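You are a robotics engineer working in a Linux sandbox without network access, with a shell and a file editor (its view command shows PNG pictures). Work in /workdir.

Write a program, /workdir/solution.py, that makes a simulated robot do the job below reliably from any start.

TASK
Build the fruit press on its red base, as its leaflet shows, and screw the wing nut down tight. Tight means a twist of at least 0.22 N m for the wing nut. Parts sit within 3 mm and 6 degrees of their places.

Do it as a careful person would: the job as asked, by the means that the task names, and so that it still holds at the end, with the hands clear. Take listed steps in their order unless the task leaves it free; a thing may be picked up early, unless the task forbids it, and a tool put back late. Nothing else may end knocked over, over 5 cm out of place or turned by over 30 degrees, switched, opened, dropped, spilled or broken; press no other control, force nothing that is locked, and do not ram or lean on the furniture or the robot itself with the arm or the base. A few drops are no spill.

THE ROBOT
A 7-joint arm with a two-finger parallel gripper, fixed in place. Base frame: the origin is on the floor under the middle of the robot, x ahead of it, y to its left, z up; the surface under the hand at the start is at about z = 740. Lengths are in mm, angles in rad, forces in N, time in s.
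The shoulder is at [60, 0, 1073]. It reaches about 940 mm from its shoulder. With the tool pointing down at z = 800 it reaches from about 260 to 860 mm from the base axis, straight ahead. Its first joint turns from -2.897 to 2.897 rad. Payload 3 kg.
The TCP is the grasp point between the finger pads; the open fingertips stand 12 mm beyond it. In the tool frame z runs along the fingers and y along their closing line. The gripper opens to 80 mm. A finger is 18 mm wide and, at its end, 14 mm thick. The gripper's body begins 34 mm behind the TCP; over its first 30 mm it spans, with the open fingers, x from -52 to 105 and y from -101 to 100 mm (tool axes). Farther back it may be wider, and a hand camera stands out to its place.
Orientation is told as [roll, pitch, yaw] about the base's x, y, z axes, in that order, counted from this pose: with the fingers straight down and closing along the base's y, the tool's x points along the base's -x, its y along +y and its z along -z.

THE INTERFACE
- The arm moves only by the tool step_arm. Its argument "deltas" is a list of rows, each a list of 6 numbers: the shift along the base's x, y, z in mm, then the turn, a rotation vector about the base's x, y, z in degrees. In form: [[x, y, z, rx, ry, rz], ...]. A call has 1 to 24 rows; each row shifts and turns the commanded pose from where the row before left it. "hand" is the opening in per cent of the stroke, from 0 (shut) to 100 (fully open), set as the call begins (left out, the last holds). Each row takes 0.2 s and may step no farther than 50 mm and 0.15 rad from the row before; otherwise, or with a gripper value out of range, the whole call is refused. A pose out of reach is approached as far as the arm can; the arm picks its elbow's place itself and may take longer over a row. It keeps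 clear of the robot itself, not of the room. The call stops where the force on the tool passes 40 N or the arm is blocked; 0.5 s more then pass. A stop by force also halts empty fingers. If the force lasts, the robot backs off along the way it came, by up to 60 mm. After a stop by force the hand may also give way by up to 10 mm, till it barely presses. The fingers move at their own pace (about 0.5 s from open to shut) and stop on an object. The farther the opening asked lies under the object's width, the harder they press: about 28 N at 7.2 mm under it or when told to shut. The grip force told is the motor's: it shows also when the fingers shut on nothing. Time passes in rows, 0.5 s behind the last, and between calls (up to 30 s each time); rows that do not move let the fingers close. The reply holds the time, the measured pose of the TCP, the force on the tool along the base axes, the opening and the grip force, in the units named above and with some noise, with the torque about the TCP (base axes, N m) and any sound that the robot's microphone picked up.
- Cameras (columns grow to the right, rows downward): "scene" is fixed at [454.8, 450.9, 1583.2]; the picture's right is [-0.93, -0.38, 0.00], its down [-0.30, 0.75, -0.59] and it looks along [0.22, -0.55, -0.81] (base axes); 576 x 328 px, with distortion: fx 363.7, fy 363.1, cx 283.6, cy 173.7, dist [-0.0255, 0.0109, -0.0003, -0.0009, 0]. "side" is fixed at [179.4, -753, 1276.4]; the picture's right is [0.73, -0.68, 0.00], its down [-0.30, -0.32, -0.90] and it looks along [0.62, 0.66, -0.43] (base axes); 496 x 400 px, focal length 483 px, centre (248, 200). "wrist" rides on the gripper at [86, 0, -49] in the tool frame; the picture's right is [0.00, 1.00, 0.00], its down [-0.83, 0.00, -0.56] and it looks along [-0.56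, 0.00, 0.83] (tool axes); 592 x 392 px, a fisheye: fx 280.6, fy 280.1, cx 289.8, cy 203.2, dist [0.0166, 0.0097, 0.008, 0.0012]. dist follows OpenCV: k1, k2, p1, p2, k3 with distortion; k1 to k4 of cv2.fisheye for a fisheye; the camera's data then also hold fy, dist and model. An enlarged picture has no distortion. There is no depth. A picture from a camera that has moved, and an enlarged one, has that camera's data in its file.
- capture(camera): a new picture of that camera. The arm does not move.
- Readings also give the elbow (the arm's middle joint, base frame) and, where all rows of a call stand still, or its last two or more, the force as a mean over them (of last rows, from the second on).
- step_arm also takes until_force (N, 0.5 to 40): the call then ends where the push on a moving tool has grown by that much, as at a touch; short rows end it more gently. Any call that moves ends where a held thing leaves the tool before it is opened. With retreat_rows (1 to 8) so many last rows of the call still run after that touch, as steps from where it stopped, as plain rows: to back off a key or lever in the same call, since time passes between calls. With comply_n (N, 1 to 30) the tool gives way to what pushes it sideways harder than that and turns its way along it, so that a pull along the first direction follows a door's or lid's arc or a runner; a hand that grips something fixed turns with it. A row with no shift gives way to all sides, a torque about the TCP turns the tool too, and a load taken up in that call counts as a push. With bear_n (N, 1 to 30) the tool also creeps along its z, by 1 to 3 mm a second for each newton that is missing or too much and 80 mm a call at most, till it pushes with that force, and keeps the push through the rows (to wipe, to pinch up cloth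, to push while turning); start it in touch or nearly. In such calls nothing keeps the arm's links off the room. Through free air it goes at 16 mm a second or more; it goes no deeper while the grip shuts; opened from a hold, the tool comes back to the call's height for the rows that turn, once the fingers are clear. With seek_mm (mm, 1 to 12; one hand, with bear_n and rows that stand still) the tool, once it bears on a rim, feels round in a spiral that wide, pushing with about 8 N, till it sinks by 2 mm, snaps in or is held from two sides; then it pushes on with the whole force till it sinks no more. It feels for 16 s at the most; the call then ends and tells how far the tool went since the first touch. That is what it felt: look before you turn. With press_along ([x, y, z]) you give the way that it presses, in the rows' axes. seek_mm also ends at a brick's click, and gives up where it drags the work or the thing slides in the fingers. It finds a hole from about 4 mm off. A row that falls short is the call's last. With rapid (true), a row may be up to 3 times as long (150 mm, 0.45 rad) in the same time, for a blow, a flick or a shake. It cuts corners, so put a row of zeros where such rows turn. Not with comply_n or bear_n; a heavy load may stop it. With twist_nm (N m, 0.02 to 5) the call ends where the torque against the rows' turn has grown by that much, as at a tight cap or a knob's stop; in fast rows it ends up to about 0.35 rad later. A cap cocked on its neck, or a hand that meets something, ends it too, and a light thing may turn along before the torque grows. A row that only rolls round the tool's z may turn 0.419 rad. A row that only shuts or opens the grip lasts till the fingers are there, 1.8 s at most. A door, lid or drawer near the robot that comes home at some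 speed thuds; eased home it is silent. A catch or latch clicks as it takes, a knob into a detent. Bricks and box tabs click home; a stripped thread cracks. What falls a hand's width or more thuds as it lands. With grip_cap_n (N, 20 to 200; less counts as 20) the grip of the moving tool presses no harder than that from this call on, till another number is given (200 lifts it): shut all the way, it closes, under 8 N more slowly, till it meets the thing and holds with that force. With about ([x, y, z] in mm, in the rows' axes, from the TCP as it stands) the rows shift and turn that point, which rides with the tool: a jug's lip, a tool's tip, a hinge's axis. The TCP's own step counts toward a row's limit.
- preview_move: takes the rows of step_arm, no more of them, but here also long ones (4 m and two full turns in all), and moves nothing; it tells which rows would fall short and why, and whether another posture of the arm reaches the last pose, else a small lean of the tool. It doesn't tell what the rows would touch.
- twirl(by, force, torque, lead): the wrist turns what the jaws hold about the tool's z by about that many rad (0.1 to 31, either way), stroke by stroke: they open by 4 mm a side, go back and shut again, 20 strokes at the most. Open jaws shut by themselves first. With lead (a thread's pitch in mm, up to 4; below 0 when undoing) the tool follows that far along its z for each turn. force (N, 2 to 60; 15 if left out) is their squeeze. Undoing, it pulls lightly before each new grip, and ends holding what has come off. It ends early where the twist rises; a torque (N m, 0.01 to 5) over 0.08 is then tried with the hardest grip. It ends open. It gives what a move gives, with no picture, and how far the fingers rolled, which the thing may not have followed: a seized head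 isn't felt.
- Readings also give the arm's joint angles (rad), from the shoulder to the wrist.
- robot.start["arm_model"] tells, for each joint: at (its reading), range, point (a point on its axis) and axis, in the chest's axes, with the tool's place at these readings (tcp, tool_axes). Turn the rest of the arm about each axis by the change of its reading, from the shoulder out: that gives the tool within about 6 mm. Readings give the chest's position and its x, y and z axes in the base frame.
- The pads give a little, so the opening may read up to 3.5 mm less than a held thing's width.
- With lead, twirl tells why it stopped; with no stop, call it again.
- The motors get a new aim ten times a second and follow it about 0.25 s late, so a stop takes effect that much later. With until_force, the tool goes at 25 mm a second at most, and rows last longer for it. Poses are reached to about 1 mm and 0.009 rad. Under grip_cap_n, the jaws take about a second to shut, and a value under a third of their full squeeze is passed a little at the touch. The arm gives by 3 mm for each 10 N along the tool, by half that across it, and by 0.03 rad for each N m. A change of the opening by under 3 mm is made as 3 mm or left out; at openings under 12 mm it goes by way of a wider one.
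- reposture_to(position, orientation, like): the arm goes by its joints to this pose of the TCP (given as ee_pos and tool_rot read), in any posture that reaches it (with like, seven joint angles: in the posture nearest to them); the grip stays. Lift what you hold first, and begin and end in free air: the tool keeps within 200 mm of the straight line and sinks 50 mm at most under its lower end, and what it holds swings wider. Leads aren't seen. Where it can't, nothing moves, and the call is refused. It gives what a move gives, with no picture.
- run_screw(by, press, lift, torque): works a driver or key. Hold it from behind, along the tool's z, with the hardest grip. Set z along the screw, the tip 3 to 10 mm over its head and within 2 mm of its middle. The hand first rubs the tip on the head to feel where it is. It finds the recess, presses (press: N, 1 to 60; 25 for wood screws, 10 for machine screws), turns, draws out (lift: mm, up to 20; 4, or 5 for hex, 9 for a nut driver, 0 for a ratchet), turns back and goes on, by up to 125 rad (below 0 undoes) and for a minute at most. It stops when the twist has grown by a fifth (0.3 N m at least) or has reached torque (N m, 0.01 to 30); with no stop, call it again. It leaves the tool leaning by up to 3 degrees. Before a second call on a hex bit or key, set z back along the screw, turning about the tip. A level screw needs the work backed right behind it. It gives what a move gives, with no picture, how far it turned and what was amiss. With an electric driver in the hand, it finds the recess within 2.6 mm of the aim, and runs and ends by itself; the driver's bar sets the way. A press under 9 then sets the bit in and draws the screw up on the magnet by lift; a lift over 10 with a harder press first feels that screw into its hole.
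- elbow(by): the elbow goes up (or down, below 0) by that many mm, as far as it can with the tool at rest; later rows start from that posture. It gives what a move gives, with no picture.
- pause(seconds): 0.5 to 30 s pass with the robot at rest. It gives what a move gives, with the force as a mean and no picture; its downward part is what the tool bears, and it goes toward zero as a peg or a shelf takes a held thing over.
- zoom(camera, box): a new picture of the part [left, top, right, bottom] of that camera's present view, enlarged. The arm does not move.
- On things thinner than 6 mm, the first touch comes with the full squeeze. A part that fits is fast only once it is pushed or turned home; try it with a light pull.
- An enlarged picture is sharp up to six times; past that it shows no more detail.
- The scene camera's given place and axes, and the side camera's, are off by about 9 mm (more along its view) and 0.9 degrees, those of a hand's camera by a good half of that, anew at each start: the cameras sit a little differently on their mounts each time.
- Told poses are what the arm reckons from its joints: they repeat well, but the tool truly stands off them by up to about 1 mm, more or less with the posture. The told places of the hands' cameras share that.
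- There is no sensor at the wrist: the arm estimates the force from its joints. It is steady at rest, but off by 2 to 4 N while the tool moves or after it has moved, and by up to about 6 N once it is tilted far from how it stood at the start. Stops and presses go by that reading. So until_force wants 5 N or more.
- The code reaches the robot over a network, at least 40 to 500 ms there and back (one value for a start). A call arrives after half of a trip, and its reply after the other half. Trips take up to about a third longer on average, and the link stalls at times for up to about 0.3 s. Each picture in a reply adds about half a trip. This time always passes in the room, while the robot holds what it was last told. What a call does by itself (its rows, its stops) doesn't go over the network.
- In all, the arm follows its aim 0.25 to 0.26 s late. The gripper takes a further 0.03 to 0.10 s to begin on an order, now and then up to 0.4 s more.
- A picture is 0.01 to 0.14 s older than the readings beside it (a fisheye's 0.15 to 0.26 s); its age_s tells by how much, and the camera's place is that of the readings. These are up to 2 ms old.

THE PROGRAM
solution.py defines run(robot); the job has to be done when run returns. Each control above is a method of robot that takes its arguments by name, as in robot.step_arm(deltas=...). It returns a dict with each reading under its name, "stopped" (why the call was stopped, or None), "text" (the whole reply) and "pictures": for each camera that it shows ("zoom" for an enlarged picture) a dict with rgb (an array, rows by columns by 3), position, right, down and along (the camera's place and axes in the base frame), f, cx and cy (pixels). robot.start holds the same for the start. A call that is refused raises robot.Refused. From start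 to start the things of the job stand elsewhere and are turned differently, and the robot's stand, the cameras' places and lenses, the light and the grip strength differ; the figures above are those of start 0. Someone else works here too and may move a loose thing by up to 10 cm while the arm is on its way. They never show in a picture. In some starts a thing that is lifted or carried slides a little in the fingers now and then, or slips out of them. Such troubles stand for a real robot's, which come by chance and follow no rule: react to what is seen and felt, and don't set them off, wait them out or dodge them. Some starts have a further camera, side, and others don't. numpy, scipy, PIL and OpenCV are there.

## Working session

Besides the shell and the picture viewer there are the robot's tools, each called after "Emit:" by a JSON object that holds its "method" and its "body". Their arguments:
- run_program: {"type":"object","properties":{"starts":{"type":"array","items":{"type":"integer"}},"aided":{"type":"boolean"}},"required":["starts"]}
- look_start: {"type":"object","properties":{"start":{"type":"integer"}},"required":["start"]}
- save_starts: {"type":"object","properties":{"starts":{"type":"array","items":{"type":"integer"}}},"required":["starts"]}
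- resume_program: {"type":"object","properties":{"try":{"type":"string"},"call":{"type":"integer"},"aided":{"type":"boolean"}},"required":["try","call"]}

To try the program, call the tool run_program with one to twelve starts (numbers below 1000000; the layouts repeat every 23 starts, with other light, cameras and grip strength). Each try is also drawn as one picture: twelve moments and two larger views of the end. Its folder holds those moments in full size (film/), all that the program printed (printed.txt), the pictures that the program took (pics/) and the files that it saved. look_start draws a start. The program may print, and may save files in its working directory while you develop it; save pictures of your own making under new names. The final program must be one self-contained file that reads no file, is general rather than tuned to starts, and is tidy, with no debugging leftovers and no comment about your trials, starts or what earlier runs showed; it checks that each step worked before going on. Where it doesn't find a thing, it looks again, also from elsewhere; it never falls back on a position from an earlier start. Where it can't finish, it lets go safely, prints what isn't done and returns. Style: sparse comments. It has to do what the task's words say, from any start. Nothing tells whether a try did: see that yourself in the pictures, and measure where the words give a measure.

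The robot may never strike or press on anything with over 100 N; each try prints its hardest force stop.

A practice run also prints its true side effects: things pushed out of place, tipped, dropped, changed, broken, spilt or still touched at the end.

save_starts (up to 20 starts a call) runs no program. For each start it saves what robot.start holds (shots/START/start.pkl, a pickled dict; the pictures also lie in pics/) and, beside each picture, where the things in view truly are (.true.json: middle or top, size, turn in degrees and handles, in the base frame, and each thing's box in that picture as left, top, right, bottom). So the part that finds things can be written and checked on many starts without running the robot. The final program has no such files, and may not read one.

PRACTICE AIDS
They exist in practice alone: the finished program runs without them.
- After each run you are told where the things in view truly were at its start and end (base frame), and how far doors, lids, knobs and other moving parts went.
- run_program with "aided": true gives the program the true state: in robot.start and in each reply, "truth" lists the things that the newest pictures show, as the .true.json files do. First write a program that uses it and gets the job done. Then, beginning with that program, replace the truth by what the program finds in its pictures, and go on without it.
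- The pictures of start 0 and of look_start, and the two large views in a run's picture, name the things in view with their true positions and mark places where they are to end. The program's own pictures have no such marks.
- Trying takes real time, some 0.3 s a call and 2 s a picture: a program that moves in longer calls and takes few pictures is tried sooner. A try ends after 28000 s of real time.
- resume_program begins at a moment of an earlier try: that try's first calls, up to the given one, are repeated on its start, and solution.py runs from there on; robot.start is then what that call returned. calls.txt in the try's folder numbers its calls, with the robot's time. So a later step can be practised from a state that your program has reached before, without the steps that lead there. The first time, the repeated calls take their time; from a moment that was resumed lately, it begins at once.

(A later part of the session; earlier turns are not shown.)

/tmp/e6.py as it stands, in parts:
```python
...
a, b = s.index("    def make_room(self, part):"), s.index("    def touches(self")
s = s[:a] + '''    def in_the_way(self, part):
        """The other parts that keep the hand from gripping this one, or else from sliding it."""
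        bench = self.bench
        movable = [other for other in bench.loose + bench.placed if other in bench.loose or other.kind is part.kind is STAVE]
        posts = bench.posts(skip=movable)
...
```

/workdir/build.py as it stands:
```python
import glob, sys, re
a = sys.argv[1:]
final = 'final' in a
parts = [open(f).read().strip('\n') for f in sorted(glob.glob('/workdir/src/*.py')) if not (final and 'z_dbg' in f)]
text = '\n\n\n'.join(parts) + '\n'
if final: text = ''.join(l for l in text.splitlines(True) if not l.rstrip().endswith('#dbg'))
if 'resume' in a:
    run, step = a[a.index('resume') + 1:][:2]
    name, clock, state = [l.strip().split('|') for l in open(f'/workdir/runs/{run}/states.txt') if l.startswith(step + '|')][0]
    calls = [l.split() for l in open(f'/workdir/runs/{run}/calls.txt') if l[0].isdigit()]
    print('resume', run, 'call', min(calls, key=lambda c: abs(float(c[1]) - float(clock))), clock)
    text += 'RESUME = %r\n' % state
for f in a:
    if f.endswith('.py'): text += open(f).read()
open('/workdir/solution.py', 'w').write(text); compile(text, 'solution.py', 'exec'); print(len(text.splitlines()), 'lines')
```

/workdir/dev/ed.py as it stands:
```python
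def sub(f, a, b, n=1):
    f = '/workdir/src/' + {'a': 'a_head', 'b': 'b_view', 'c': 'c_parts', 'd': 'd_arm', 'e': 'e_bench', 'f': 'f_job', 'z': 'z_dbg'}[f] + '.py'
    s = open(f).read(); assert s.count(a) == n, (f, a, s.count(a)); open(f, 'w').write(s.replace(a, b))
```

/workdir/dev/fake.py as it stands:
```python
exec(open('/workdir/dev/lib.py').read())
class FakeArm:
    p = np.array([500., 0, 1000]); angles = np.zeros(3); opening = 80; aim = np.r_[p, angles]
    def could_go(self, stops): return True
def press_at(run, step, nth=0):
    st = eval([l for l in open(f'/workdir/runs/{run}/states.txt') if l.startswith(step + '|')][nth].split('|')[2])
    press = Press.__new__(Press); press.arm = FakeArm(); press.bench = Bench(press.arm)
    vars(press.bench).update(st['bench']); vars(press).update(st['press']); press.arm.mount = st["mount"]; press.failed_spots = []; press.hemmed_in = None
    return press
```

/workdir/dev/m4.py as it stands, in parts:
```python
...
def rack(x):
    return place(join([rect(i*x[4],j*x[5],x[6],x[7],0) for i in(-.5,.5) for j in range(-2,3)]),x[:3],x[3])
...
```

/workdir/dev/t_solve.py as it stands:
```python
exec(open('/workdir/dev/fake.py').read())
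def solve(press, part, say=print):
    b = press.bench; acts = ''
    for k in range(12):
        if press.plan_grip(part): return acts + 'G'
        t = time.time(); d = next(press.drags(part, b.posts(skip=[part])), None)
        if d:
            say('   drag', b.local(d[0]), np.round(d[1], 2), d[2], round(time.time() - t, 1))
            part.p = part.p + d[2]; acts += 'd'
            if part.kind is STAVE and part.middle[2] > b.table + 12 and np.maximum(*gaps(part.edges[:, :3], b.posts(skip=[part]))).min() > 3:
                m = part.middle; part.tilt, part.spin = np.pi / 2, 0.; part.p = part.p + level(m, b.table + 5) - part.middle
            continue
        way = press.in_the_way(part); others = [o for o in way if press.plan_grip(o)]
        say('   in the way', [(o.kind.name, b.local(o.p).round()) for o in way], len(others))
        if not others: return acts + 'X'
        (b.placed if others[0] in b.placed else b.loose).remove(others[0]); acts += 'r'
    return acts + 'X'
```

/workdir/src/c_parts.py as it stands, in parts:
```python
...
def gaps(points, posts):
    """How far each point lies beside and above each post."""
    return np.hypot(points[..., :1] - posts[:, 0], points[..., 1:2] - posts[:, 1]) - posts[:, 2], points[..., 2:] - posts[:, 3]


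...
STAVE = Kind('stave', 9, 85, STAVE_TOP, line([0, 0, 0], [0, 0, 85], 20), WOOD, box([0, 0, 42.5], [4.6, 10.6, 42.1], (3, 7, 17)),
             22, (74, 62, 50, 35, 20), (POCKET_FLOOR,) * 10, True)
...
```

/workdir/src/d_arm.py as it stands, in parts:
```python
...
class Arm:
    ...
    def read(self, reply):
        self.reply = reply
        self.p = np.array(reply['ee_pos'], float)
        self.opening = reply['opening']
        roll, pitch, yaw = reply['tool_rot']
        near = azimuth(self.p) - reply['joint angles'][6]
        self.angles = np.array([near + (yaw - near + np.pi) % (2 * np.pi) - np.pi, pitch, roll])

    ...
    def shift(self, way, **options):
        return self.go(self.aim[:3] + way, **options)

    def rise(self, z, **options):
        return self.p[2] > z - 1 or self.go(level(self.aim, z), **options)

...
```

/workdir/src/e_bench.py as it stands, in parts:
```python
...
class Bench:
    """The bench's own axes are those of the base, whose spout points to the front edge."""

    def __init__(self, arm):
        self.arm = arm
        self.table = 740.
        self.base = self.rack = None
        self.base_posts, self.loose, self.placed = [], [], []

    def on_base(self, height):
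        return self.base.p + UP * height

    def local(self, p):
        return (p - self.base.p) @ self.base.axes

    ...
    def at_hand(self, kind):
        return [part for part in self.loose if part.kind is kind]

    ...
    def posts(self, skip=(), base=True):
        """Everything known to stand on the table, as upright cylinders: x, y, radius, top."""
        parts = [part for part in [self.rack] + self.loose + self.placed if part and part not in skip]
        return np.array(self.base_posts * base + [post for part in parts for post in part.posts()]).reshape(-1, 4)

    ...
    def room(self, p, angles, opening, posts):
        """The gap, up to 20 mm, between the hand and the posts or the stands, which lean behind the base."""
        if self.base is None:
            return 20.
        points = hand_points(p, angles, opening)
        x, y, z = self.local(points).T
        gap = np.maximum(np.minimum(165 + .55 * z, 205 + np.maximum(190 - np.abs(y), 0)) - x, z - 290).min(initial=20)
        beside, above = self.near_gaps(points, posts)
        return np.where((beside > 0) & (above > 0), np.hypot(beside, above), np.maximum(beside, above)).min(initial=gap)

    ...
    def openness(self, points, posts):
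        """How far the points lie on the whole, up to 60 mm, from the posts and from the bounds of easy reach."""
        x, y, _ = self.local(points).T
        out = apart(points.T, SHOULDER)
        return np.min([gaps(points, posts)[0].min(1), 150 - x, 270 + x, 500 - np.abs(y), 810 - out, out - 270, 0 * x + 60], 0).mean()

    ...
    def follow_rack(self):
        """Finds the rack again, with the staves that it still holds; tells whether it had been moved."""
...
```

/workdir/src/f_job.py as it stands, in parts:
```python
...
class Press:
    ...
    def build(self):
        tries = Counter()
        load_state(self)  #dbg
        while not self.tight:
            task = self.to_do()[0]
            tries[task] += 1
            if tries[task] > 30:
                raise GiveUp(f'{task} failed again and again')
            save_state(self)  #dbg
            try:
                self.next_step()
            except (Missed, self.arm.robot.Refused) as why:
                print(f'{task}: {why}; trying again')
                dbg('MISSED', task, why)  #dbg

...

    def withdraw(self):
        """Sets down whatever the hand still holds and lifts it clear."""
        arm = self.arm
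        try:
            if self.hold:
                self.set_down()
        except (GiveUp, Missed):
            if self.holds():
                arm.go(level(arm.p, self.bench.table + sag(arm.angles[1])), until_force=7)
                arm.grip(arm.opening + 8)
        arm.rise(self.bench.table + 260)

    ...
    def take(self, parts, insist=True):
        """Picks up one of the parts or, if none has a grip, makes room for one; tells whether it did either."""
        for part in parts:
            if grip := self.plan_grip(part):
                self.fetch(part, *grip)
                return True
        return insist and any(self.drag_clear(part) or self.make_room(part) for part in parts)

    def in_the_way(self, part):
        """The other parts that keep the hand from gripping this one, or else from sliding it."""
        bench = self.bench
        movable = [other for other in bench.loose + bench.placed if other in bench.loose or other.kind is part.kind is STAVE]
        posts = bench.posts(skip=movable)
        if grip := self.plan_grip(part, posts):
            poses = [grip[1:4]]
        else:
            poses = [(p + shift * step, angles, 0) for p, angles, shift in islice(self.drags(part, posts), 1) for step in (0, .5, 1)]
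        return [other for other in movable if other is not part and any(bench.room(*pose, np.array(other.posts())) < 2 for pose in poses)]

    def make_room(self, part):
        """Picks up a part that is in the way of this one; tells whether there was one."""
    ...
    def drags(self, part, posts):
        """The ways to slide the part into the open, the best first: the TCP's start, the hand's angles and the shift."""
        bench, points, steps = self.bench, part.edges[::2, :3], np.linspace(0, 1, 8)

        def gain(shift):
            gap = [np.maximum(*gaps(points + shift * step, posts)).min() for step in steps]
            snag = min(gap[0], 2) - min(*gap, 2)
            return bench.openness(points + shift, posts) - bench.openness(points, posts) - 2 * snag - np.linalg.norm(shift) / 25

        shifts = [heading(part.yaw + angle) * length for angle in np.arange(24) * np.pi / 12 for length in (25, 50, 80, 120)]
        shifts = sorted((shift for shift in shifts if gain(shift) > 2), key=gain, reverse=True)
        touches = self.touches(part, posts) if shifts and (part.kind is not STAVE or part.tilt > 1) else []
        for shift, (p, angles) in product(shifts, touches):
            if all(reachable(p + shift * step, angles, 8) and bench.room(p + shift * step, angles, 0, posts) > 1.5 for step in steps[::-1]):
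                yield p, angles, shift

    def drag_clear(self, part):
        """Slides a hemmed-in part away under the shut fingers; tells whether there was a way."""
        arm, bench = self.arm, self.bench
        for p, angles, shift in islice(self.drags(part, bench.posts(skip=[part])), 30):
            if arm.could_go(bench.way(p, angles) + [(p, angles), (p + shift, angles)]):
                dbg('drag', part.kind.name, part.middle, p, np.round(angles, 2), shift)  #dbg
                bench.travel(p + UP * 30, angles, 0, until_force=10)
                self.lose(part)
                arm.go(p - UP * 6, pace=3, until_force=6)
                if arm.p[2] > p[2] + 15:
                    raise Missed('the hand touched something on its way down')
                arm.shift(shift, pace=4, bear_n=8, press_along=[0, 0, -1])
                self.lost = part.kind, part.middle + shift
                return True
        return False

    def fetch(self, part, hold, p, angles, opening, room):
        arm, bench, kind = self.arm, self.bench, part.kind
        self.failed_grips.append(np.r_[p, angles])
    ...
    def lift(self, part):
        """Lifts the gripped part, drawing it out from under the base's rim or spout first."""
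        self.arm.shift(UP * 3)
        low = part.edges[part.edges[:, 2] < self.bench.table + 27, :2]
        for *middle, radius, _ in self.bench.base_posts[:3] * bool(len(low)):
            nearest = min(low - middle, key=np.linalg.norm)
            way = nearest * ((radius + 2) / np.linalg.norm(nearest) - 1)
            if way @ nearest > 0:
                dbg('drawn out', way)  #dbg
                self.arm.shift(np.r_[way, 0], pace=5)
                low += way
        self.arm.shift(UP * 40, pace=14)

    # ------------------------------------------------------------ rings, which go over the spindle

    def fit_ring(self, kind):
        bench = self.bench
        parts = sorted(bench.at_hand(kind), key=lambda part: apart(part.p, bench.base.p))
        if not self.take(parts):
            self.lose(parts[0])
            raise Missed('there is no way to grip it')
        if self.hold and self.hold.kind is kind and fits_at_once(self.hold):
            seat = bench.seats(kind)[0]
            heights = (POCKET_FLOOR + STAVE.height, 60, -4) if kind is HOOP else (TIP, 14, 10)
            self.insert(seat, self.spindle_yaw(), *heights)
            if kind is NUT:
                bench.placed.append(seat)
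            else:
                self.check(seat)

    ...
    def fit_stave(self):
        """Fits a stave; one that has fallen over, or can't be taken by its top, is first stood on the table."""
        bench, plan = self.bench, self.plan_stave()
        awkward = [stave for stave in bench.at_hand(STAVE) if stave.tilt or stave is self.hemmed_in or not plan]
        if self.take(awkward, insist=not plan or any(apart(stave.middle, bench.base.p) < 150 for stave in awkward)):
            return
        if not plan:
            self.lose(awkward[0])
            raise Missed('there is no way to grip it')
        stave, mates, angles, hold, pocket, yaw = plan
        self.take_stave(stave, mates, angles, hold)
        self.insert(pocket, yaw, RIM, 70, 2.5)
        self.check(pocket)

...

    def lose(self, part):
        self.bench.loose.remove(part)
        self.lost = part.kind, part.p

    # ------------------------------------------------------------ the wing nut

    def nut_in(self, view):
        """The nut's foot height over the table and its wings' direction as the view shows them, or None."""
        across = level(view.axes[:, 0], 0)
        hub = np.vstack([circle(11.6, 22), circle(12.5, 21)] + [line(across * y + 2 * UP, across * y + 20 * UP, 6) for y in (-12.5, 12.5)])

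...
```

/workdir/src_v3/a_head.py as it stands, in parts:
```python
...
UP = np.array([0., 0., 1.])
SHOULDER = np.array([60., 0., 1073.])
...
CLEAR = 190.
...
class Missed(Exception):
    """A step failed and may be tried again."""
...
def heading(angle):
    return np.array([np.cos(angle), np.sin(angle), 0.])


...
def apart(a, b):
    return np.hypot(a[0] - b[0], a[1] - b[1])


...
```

```bash
cd /workdir; cat > /tmp/e12.py <<'EOF'
exec(open('/workdir/dev/ed.py').read())
sub('e', """        self.table = 740.
""", """        self.table, self.leeway = 740., 0.
""")
sub('e', '''    """The bench's own axes are those of the base, whose spout points to the front edge."""''',
'''    """The bench's own axes are those of the base, whose spout points to the front edge.

    leeway is how much of the margin before the stands the hand may use to get at a part that lies there.
    """''')
sub('e', """np.maximum(190 - np.abs(y), 0)) - x, z - 290)""", """np.maximum(190 - np.abs(y), 0)) + self.leeway - x, z - 290)""")
sub('e', """        out = apart(points.T, SHOULDER)
        return np.min([gaps(points, posts)[0].min(1), 150 - x,""", """        out, posts = apart(points.T, SHOULDER), posts[posts[:, 3] > points[:, 2].min() + 3]
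        return np.min([gaps(points, posts)[0].min(1), 150 - x,""")
sub('f', """        shifts = [heading(part.yaw + angle) * length for angle in np.arange(24) * np.pi / 12 for length in (25, 50, 80, 120)]
""", """        lengths = (25, 50, 80, 120) if points[:, 2].min() < bench.table + 8 else (30,)
        shifts = [heading(part.yaw + angle) * length for angle in np.arange(24) * np.pi / 12 for length in lengths]
""")
sub('f', """                self.lost = part.kind, part.middle + shift
                return True
""", """                self.lost = part.kind, part.middle + shift
                if apart(part.middle, bench.rack.p) < 170:
                    arm.rise(bench.table + CLEAR)
                    bench.follow_rack()
                return True
""")
sub('f', """        if not self.take(parts):
            self.lose(parts[0])
            raise Missed('there is no way to grip it')
""", """        if not self.take(parts):
            self.look_again(parts[0])
""")
sub('f', """        if not plan:
            self.lose(awkward[0])
            raise Missed('there is no way to grip it')
""", """        if not plan:
            self.look_again(awkward[0])
""")
sub('f', """    def lose(self, part):
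        self.bench.loose.remove(part)
        self.lost = part.kind, part.p

""", "")
sub('f', """    def withdraw(self):""", """    def lose(self, part):
        self.bench.loose.remove(part)
        self.lost = part.kind, part.p

    def look_again(self, part):
        self.lose(part)
        self.bench.leeway = min(self.bench.leeway + 8, 24)
        raise Missed('there is no way to grip it')

    def withdraw(self):""")
sub('f', """        self.arm.shift(UP * 40, pace=14)
""", """        self.arm.shift(UP * 40, pace=14)
        self.bench.leeway = 0.
""")
sub('f', """            if tries[task] > 30:
""", """            if tries[task] > 40:
""")
sub('f', """                print(f'{task}: {why}; trying again')
""", """                tries[task] += 2
                print(f'{task}: {why}; trying again')
""")
EOF
python3 /tmp/e12.py; cat > dev/t_14.py <<'EOF'
exec(open('/workdir/dev/t_solve.py').read())
for leeway in 0, 8, 16, 24:
  for k in 0, 1:
    press = press_at('043_start14', 'stave 9', 0); b = press.bench; b.leeway = leeway
    part = b.at_hand(STAVE)[k]; print(leeway, b.local(part.middle), solve(press, part))
EOF
python3 dev/t_14.py
```

```text
   in the way [] 0
0 [178.83 122.95   4.61] X
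   drag [112.22 265.56  41.66] [0.31 0.   0.  ] [-29.52  -5.36   0.  ] 0.5
grip stave 27.3 [ 10.81  -0.   -76.21] -0.97 [789.92 128.45 776.18] [-1.65  0.6   0.  ] 38.44 1.5
0 [112.38 267.58  25.66] dG
   in the way [] 0
8 [178.83 122.95   4.61] X
grip stave 52.6 [ -9.95  -0.   -74.15] 1.27 [819.57 135.87 775.32] [ 1.23 -0.3   0.  ] 38.42 1.5
8 [112.38 267.58  25.66] G
   in the way [] 0
16 [178.83 122.95   4.61] X
grip stave 27.3 [ 10.81  -0.   -76.21] -0.97 [819.44 133.81 776.18] [-1.65  0.6   0.  ] 38.44 1.5
16 [112.38 267.58  25.66] G
   drag [180.96 149.65  22.88] [ 0.11 -0.3   0.  ] [-10.05 -22.89   0.  ] 1.2
   drag [174.74 100.27  22.17] [-0.28 -0.2   0.  ] [ -3.79 -24.71   0.  ] 2.0
   drag [166.21  88.62  23.41] [2.86 0.45 0.  ] [-20.11 -45.78   0.  ] 2.3
   drag [142.01  55.71  20.76] [-0.28  0.    0.  ] [-23.29  -9.08   0.  ] 1.8
grip stave 51.3 [ 13.21  -0.   -19.19] -1.78 [828.65 -56.65 757.65] [-1.2 -0.2  0. ] 38.54 1.52
grip top hoop 0.0 [  0.   46.5 -17. ] 0.0 [673.82 257.06 756.7 ] [0.52 0.   0.  ] 36 20.0
grip pressing plate 0.2 [  0.   0. -26.] 0.0 [ 622.65 -190.52  765.7 ] [0.26 0.   0.  ] 46 17.3
grip pressing block 0.0 [  0.   0. -19.] 0.0 [589.8  -83.26 758.7 ] [-0.26  0.    0.  ] 64 13.28
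grip pressing block 0.1 [  0.   0. -19.] 0.0 [ 485.4  -173.96  758.7 ] [-0.26  0.    0.  ] 64 20.0
grip thrust collar 0.0 [  0.   0. -14.] 0.0 [ 642.72 -334.07  753.7 ] [-0.52  0.    0.  ] 46 20.0
grip wing nut 0.1 [  0.   0. -17.] 0.0 [533.28   0.99 756.7 ] [-0.18  0.    0.  ] 41 20.0
grip stave 27.3 [ 10.81  -0.   -76.21] -0.97 [819.44 133.81 776.18] [-1.65  0.6   0.  ] 38.44 1.5
grip stave 25.3 [  0.     0.   -76.98] 0.7 [ 663.77 -100.15  846.17] [-1.57  0.7   0.  ] 26.0 2.03
grip stave 24.9 [  0.     0.   -76.98] 0.7 [695.56 -56.4  846.17] [0.31 0.7  0.  ] 26.0 2.03
grip stave 11.0 [  0.     0.   -75.55] 0.2 [ 746.98 -127.2   844.75] [-0.63  0.2   0.  ] 38.0 10.53
grip stave 44.3 [  0.     0.   -76.98] 0.7 [ 695.54 -143.9   846.17] [2.83 0.7  0.  ] 26.0 2.03
grip stave 28.8 [  0.     0.   -76.98] 0.7 [746.99 -73.12 846.17] [2.2 0.7 0. ] 26.0 2.03
grip stave 25.2 [  0.     0.   -76.98] 0.7 [672.56 -73.11 846.17] [0.94 0.7  0.  ] 26.0 2.03
grip stave 25.1 [  0.     0.   -76.98] 0.7 [ 672.55 -127.19  846.17] [-0.94  0.7   0.  ] 26.0 2.03
grip stave 42.2 [  0.     0.   -76.98] 0.7 [723.99 -56.41 846.17] [2.83 0.7  0.  ] 26.0 2.03
   in the way [('top hoop', array([-59., 398.,   0.])), ('pressing plate', array([-87., -90.,   0.])), ('pressing block', array([-120.,   17.,    0.])), ('pressing block', array([-224.,  -74.,    0.])), ('thrust collar', array([ -67., -234.,    0.])), ('wing nut', array([-177.,  101.,    0.])), ('stave', array([116., 310.,  26.])), ('stave', array([-46.,   0.,  30.])), ('stave', array([-14.,  44.,  30.])), ('stave', array([ 37., -27.,  30.])), ('stave', array([-14., -44.,  30.])), ('stave', array([37., 27., 30.])), ('stave', array([-37.,  27.,  30.])), ('stave', array([-37., -27.,  30.])), ('stave', array([14., 44., 30.]))] 15
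grip stave 51.3 [ 13.21  -0.   -19.19] -1.78 [828.65 -56.65 757.65] [-1.2 -0.2  0. ] 38.54 1.52
grip pressing plate 0.2 [  0.   0. -26.] 0.0 [ 622.65 -190.52  765.7 ] [0.26 0.   0.  ] 46 17.3
grip pressing block 0.0 [  0.   0. -19.] 0.0 [589.8  -83.26 758.7 ] [-0.26  0.    0.  ] 64 13.28
grip pressing block 0.1 [  0.   0. -19.] 0.0 [ 485.4  -173.96  758.7 ] [-0.26  0.    0.  ] 64 20.0
grip thrust collar 0.0 [  0.   0. -14.] 0.0 [ 642.72 -334.07  753.7 ] [-0.52  0.    0.  ] 46 20.0
grip wing nut 0.1 [  0.   0. -17.] 0.0 [533.28   0.99 756.7 ] [-0.18  0.    0.  ] 41 20.0
grip stave 27.3 [ 10.81  -0.   -76.21] -0.97 [819.44 133.81 776.18] [-1.65  0.6   0.  ] 38.44 1.5
grip stave 25.3 [  0.     0.   -76.98] 0.7 [ 663.77 -100.15  846.17] [-1.57  0.7   0.  ] 26.0 2.03
grip stave 24.9 [  0.     0.   -76.98] 0.7 [695.56 -56.4  846.17] [0.31 0.7  0.  ] 26.0 2.03
grip stave 11.0 [  0.     0.   -75.55] 0.2 [ 746.98 -127.2   844.75] [-0.63  0.2   0.  ] 38.0 10.53
grip stave 44.3 [  0.     0.   -76.98] 0.7 [ 695.54 -143.9   846.17] [2.83 0.7  0.  ] 26.0 2.03
grip stave 28.8 [  0.     0.   -76.98] 0.7 [746.99 -73.12 846.17] [2.2 0.7 0. ] 26.0 2.03
grip stave 25.2 [  0.     0.   -76.98] 0.7 [672.56 -73.11 846.17] [0.94 0.7  0.  ] 26.0 2.03
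grip stave 25.1 [  0.     0.   -76.98] 0.7 [ 672.55 -127.19  846.17] [-0.94  0.7   0.  ] 26.0 2.03
grip stave 42.2 [  0.     0.   -76.98] 0.7 [723.99 -56.41 846.17] [2.83 0.7  0.  ] 26.0 2.03
   in the way [('pressing plate', array([-87., -90.,   0.])), ('pressing block', array([-120.,   17.,    0.])), ('pressing block', array([-224.,  -74.,    0.])), ('thrust collar', array([ -67., -234.,    0.])), ('wing nut', array([-177.,  101.,    0.])), ('stave', array([116., 310.,  26.])), ('stave', array([-46.,   0.,  30.])), ('stave', array([-14.,  44.,  30.])), ('stave', array([ 37., -27.,  30.])), ('stave', array([-14., -44.,  30.])), ('stave', array([37., 27., 30.])), ('stave', array([-37.,  27.,  30.])), ('stave', array([-37., -27.,  30.])), ('stave', array([14., 44., 30.]))] 14
grip stave 51.3 [ 13.21  -0.   -19.19] -1.78 [828.65 -56.65 757.65] [-1.2 -0.2  0. ] 38.54 1.52
grip pressing block 0.0 [  0.   0. -19.] 0.0 [589.8  -83.26 758.7 ] [-0.26  0.    0.  ] 64 13.28
grip pressing block 0.1 [  0.   0. -19.] 0.0 [ 485.4  -173.96  758.7 ] [-0.26  0.    0.  ] 64 20.0
grip thrust collar 0.0 [  0.   0. -14.] 0.0 [ 642.72 -334.07  753.7 ] [-0.52  0.    0.  ] 46 20.0
grip wing nut 0.1 [  0.   0. -17.] 0.0 [533.28   0.99 756.7 ] [-0.18  0.    0.  ] 41 20.0
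grip stave 27.3 [ 10.81  -0.   -76.21] -0.97 [819.44 133.81 776.18] [-1.65  0.6   0.  ] 38.44 1.5
grip stave 25.3 [  0.     0.   -76.98] 0.7 [ 663.77 -100.15  846.17] [-1.57  0.7   0.  ] 26.0 2.03
grip stave 24.9 [  0.     0.   -76.98] 0.7 [695.56 -56.4  846.17] [0.31 0.7  0.  ] 26.0 2.03
grip stave 11.0 [  0.     0.   -75.55] 0.2 [ 746.98 -127.2   844.75] [-0.63  0.2   0.  ] 38.0 10.53
grip stave 44.3 [  0.     0.   -76.98] 0.7 [ 695.54 -143.9   846.17] [2.83 0.7  0.  ] 26.0 2.03
grip stave 28.8 [  0.     0.   -76.98] 0.7 [746.99 -73.12 846.17] [2.2 0.7 0. ] 26.0 2.03
grip stave 25.2 [  0.     0.   -76.98] 0.7 [672.56 -73.11 846.17] [0.94 0.7  0.  ] 26.0 2.03
grip stave 25.1 [  0.     0.   -76.98] 0.7 [ 672.55 -127.19  846.17] [-0.94  0.7   0.  ] 26.0 2.03
grip stave 42.2 [  0.     0.   -76.98] 0.7 [723.99 -56.41 846.17] [2.83 0.7  0.  ] 26.0 2.03
   in the way [('pressing block', array([-120.,   17.,    0.])), ('pressing block', array([-224.,  -74.,    0.])), ('thrust collar', array([ -67., -234.,    0.])), ('wing nut', array([-177.,  101.,    0.])), ('stave', array([116., 310.,  26.])), ('stave', array([-46.,   0.,  30.])), ('stave', array([-14.,  44.,  30.])), ('stave', array([ 37., -27.,  30.])), ('stave', array([-14., -44.,  30.])), ('stave', array([37., 27., 30.])), ('stave', array([-37.,  27.,  30.])), ('stave', array([-37., -27.,  30.])), ('stave', array([14., 44., 30.]))] 13
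grip stave 51.3 [ 13.21  -0.   -19.19] -1.78 [828.65 -56.65 757.65] [-1.2 -0.2  0. ] 38.54 1.52
grip pressing block 0.1 [  0.   0. -19.] 0.0 [ 485.4  -173.96  758.7 ] [-0.26  0.    0.  ] 64 20.0
grip thrust collar 0.0 [  0.   0. -14.] 0.0 [ 642.72 -334.07  753.7 ] [-0.52  0.    0.  ] 46 20.0
grip wing nut 0.1 [  0.   0. -17.] 0.0 [533.28   0.99 756.7 ] [-0.18  0.    0.  ] 41 20.0
grip stave 27.3 [ 10.81  -0.   -76.21] -0.97 [819.44 133.81 776.18] [-1.65  0.6   0.  ] 38.44 1.5
grip stave 25.3 [  0.     0.   -76.98] 0.7 [ 663.77 -100.15  846.17] [-1.57  0.7   0.  ] 26.0 2.03
grip stave 24.9 [  0.     0.   -76.98] 0.7 [695.56 -56.4  846.17] [0.31 0.7  0.  ] 26.0 2.03
grip stave 11.0 [  0.     0.   -75.55] 0.2 [ 746.98 -127.2   844.75] [-0.63  0.2   0.  ] 38.0 10.53
grip stave 44.3 [  0.     0.   -76.98] 0.7 [ 695.54 -143.9   846.17] [2.83 0.7  0.  ] 26.0 2.03
grip stave 28.8 [  0.     0.   -76.98] 0.7 [746.99 -73.12 846.17] [2.2 0.7 0. ] 26.0 2.03
grip stave 25.2 [  0.     0.   -76.98] 0.7 [672.56 -73.11 846.17] [0.94 0.7  0.  ] 26.0 2.03
grip stave 25.1 [  0.     0.   -76.98] 0.7 [ 672.55 -127.19  846.17] [-0.94  0.7   0.  ] 26.0 2.03
grip stave 42.2 [  0.     0.   -76.98] 0.7 [723.99 -56.41 846.17] [2.83 0.7  0.  ] 26.0 2.03
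   in the way [('pressing block', array([-224.,  -74.,    0.])), ('thrust collar', array([ -67., -234.,    0.])), ('wing nut', array([-177.,  101.,    0.])), ('stave', array([116., 310.,  26.])), ('stave', array([-46.,   0.,  30.])), ('stave', array([-14.,  44.,  30.])), ('stave', array([ 37., -27.,  30.])), ('stave', array([-14., -44.,  30.])), ('stave', array([37., 27., 30.])), ('stave', array([-37.,  27.,  30.])), ('stave', array([-37., -27.,  30.])), ('stave', array([14., 44., 30.]))] 12
grip stave 51.3 [ 13.21  -0.   -19.19] -1.78 [828.65 -56.65 757.65] [-1.2 -0.2  0. ] 38.54 1.52
grip thrust collar 0.0 [  0.   0. -14.] 0.0 [ 642.72 -334.07  753.7 ] [-0.52  0.    0.  ] 46 20.0
grip wing nut 0.1 [  0.   0. -17.] 0.0 [533.28   0.99 756.7 ] [-0.18  0.    0.  ] 41 20.0
grip stave 27.3 [ 10.81  -0.   -76.21] -0.97 [819.44 133.81 776.18] [-1.65  0.6   0.  ] 38.44 1.5
grip stave 25.3 [  0.     0.   -76.98] 0.7 [ 663.77 -100.15  846.17] [-1.57  0.7   0.  ] 26.0 2.03
grip stave 24.9 [  0.     0.   -76.98] 0.7 [695.56 -56.4  846.17] [0.31 0.7  0.  ] 26.0 2.03
grip stave 11.0 [  0.     0.   -75.55] 0.2 [ 746.98 -127.2   844.75] [-0.63  0.2   0.  ] 38.0 10.53
grip stave 44.3 [  0.     0.   -76.98] 0.7 [ 695.54 -143.9   846.17] [2.83 0.7  0.  ] 26.0 2.03
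grip stave 28.8 [  0.     0.   -76.98] 0.7 [746.99 -73.12 846.17] [2.2 0.7 0. ] 26.0 2.03
grip stave 25.2 [  0.     0.   -76.98] 0.7 [672.56 -73.11 846.17] [0.94 0.7  0.  ] 26.0 2.03
grip stave 25.1 [  0.     0.   -76.98] 0.7 [ 672.55 -127.19  846.17] [-0.94  0.7   0.  ] 26.0 2.03
grip stave 42.2 [  0.     0.   -76.98] 0.7 [723.99 -56.41 846.17] [2.83 0.7  0.  ] 26.0 2.03
   in the way [('thrust collar', array([ -67., -234.,    0.])), ('wing nut', array([-177.,  101.,    0.])), ('stave', array([116., 310.,  26.])), ('stave', array([-46.,   0.,  30.])), ('stave', array([-14.,  44.,  30.])), ('stave', array([ 37., -27.,  30.])), ('stave', array([-14., -44.,  30.])), ('stave', array([37., 27., 30.])), ('stave', array([-37.,  27.,  30.])), ('stave', array([-37., -27.,  30.])), ('stave', array([14., 44., 30.]))] 11
grip stave 51.3 [ 13.21  -0.   -19.19] -1.78 [828.65 -56.65 757.65] [-1.2 -0.2  0. ] 38.54 1.52
grip wing nut 0.1 [  0.   0. -17.] 0.0 [533.28   0.99 756.7 ] [-0.18  0.    0.  ] 41 20.0
grip stave 27.3 [ 10.81  -0.   -76.21] -0.97 [819.44 133.81 776.18] [-1.65  0.6   0.  ] 38.44 1.5
grip stave 25.3 [  0.     0.   -76.98] 0.7 [ 663.77 -100.15  846.17] [-1.57  0.7   0.  ] 26.0 2.03
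grip stave 24.9 [  0.     0.   -76.98] 0.7 [695.56 -56.4  846.17] [0.31 0.7  0.  ] 26.0 2.03
grip stave 11.0 [  0.     0.   -75.55] 0.2 [ 746.98 -127.2   844.75] [-0.63  0.2   0.  ] 38.0 10.53
grip stave 44.3 [  0.     0.   -76.98] 0.7 [ 695.54 -143.9   846.17] [2.83 0.7  0.  ] 26.0 2.03
grip stave 28.8 [  0.     0.   -76.98] 0.7 [746.99 -73.12 846.17] [2.2 0.7 0. ] 26.0 2.03
grip stave 25.2 [  0.     0.   -76.98] 0.7 [672.56 -73.11 846.17] [0.94 0.7  0.  ] 26.0 2.03
grip stave 25.1 [  0.     0.   -76.98] 0.7 [ 672.55 -127.19  846.17] [-0.94  0.7   0.  ] 26.0 2.03
grip stave 42.2 [  0.     0.   -76.98] 0.7 [723.99 -56.41 846.17] [2.83 0.7  0.  ] 26.0 2.03
   in the way [('wing nut', array([-177.,  101.,    0.])), ('stave', array([116., 310.,  26.])), ('stave', array([-46.,   0.,  30.])), ('stave', array([-14.,  44.,  30.])), ('stave', array([ 37., -27.,  30.])), ('stave', array([-14., -44.,  30.])), ('stave', array([37., 27., 30.])), ('stave', array([-37.,  27.,  30.])), ('stave', array([-37., -27.,  30.])), ('stave', array([14., 44., 30.]))] 10
grip stave 51.3 [ 13.21  -0.   -19.19] -1.78 [828.65 -56.65 757.65] [-1.2 -0.2  0. ] 38.54 1.52
grip stave 27.3 [ 10.81  -0.   -76.21] -0.97 [819.44 133.81 776.18] [-1.65  0.6   0.  ] 38.44 1.5
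grip stave 25.3 [  0.     0.   -76.98] 0.7 [ 663.77 -100.15  846.17] [-1.57  0.7   0.  ] 26.0 2.03
grip stave 24.9 [  0.     0.   -76.98] 0.7 [695.56 -56.4  846.17] [0.31 0.7  0.  ] 26.0 2.03
grip stave 11.0 [  0.     0.   -75.55] 0.2 [ 746.98 -127.2   844.75] [-0.63  0.2   0.  ] 38.0 10.53
grip stave 44.3 [  0.     0.   -76.98] 0.7 [ 695.54 -143.9   846.17] [2.83 0.7  0.  ] 26.0 2.03
grip stave 28.8 [  0.     0.   -76.98] 0.7 [746.99 -73.12 846.17] [2.2 0.7 0. ] 26.0 2.03
grip stave 25.2 [  0.     0.   -76.98] 0.7 [672.56 -73.11 846.17] [0.94 0.7  0.  ] 26.0 2.03
grip stave 25.1 [  0.     0.   -76.98] 0.7 [ 672.55 -127.19  846.17] [-0.94  0.7   0.  ] 26.0 2.03
grip stave 42.2 [  0.     0.   -76.98] 0.7 [723.99 -56.41 846.17] [2.83 0.7  0.  ] 26.0 2.03
   in the way [('stave', array([116., 310.,  26.])), ('stave', array([-46.,   0.,  30.])), ('stave', array([-14.,  44.,  30.])), ('stave', array([ 37., -27.,  30.])), ('stave', array([-14., -44.,  30.])), ('stave', array([37., 27., 30.])), ('stave', array([-37.,  27.,  30.])), ('stave', array([-37., -27.,  30.])), ('stave', array([14., 44., 30.]))] 9
grip stave 51.3 [ 13.21  -0.   -19.19] -1.78 [828.65 -56.65 757.65] [-1.2 -0.2  0. ] 38.54 1.52
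grip stave 25.3 [  0.     0.   -76.98] 0.7 [ 663.77 -100.15  846.17] [-1.57  0.7   0.  ] 26.0 2.03
grip stave 24.9 [  0.     0.   -76.98] 0.7 [695.56 -56.4  846.17] [0.31 0.7  0.  ] 26.0 2.03
grip stave 11.0 [  0.     0.   -75.55] 0.2 [ 746.98 -127.2   844.75] [-0.63  0.2   0.  ] 38.0 10.53
grip stave 44.3 [  0.     0.   -76.98] 0.7 [ 695.54 -143.9   846.17] [2.83 0.7  0.  ] 26.0 2.03
grip stave 28.8 [  0.     0.   -76.98] 0.7 [746.99 -73.12 846.17] [2.2 0.7 0. ] 26.0 2.03
grip stave 25.2 [  0.     0.   -76.98] 0.7 [672.56 -73.11 846.17] [0.94 0.7  0.  ] 26.0 2.03
grip stave 25.1 [  0.     0.   -76.98] 0.7 [ 672.55 -127.19  846.17] [-0.94  0.7   0.  ] 26.0 2.03
grip stave 42.2 [  0.     0.   -76.98] 0.7 [723.99 -56.41 846.17] [2.83 0.7  0.  ] 26.0 2.03
   in the way [('stave', array([-46.,   0.,  30.])), ('stave', array([-14.,  44.,  30.])), ('stave', array([ 37., -27.,  30.])), ('stave', array([-14., -44.,  30.])), ('stave', array([37., 27., 30.])), ('stave', array([-37.,  27.,  30.])), ('stave', array([-37., -27.,  30.])), ('stave', array([14., 44., 30.]))] 8
24 [178.83 122.95   4.61] ddddrrrrrrrrX
grip stave 27.3 [ 10.81  -0.   -76.21] -0.97 [819.44 133.81 776.18] [-1.65  0.6   0.  ] 38.44 1.5
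24 [112.38 267.58  25.66] G
```

```bash
cd /workdir; python3 - <<'EOF'
exec(open('/workdir/dev/ed.py').read())
sub('f', """        return [other for other in movable if other is not part and any(bench.room(*pose, np.array(other.posts())) < 2 for pose in poses)]
""", """        return [other for other in movable
                if other is not part and any(bench.room(*pose, np.array(other.posts())) < 1.4 for pose in poses)]
""")
EOF
sed -i '1a def dbg(*a): pass' dev/t_14.py; sed -i 's/for leeway in 0, 8, 16, 24/for leeway in 24,/' dev/t_14.py; python3 dev/t_14.py | cut -c1-200
```

```text
   drag [180.96 149.65  22.88] [ 0.11 -0.3   0.  ] [-10.05 -22.89   0.  ] 1.4
   drag [174.74 100.27  22.17] [-0.28 -0.2   0.  ] [ -3.79 -24.71   0.  ] 2.0
   drag [166.21  88.62  23.41] [2.86 0.45 0.  ] [-20.11 -45.78   0.  ] 2.3
   drag [142.01  55.71  20.76] [-0.28  0.    0.  ] [-23.29  -9.08   0.  ] 1.8
   in the way [('stave', array([37., 27., 30.])), ('stave', array([14., 44., 30.]))] 2
   in the way [('stave', array([14., 44., 30.]))] 1
24 [178.83 122.95   4.61] ddddrrG
24 [112.38 267.58  25.66] G
```

```bash
cd /workdir; python3 build.py
```

```text
1704 lines
```

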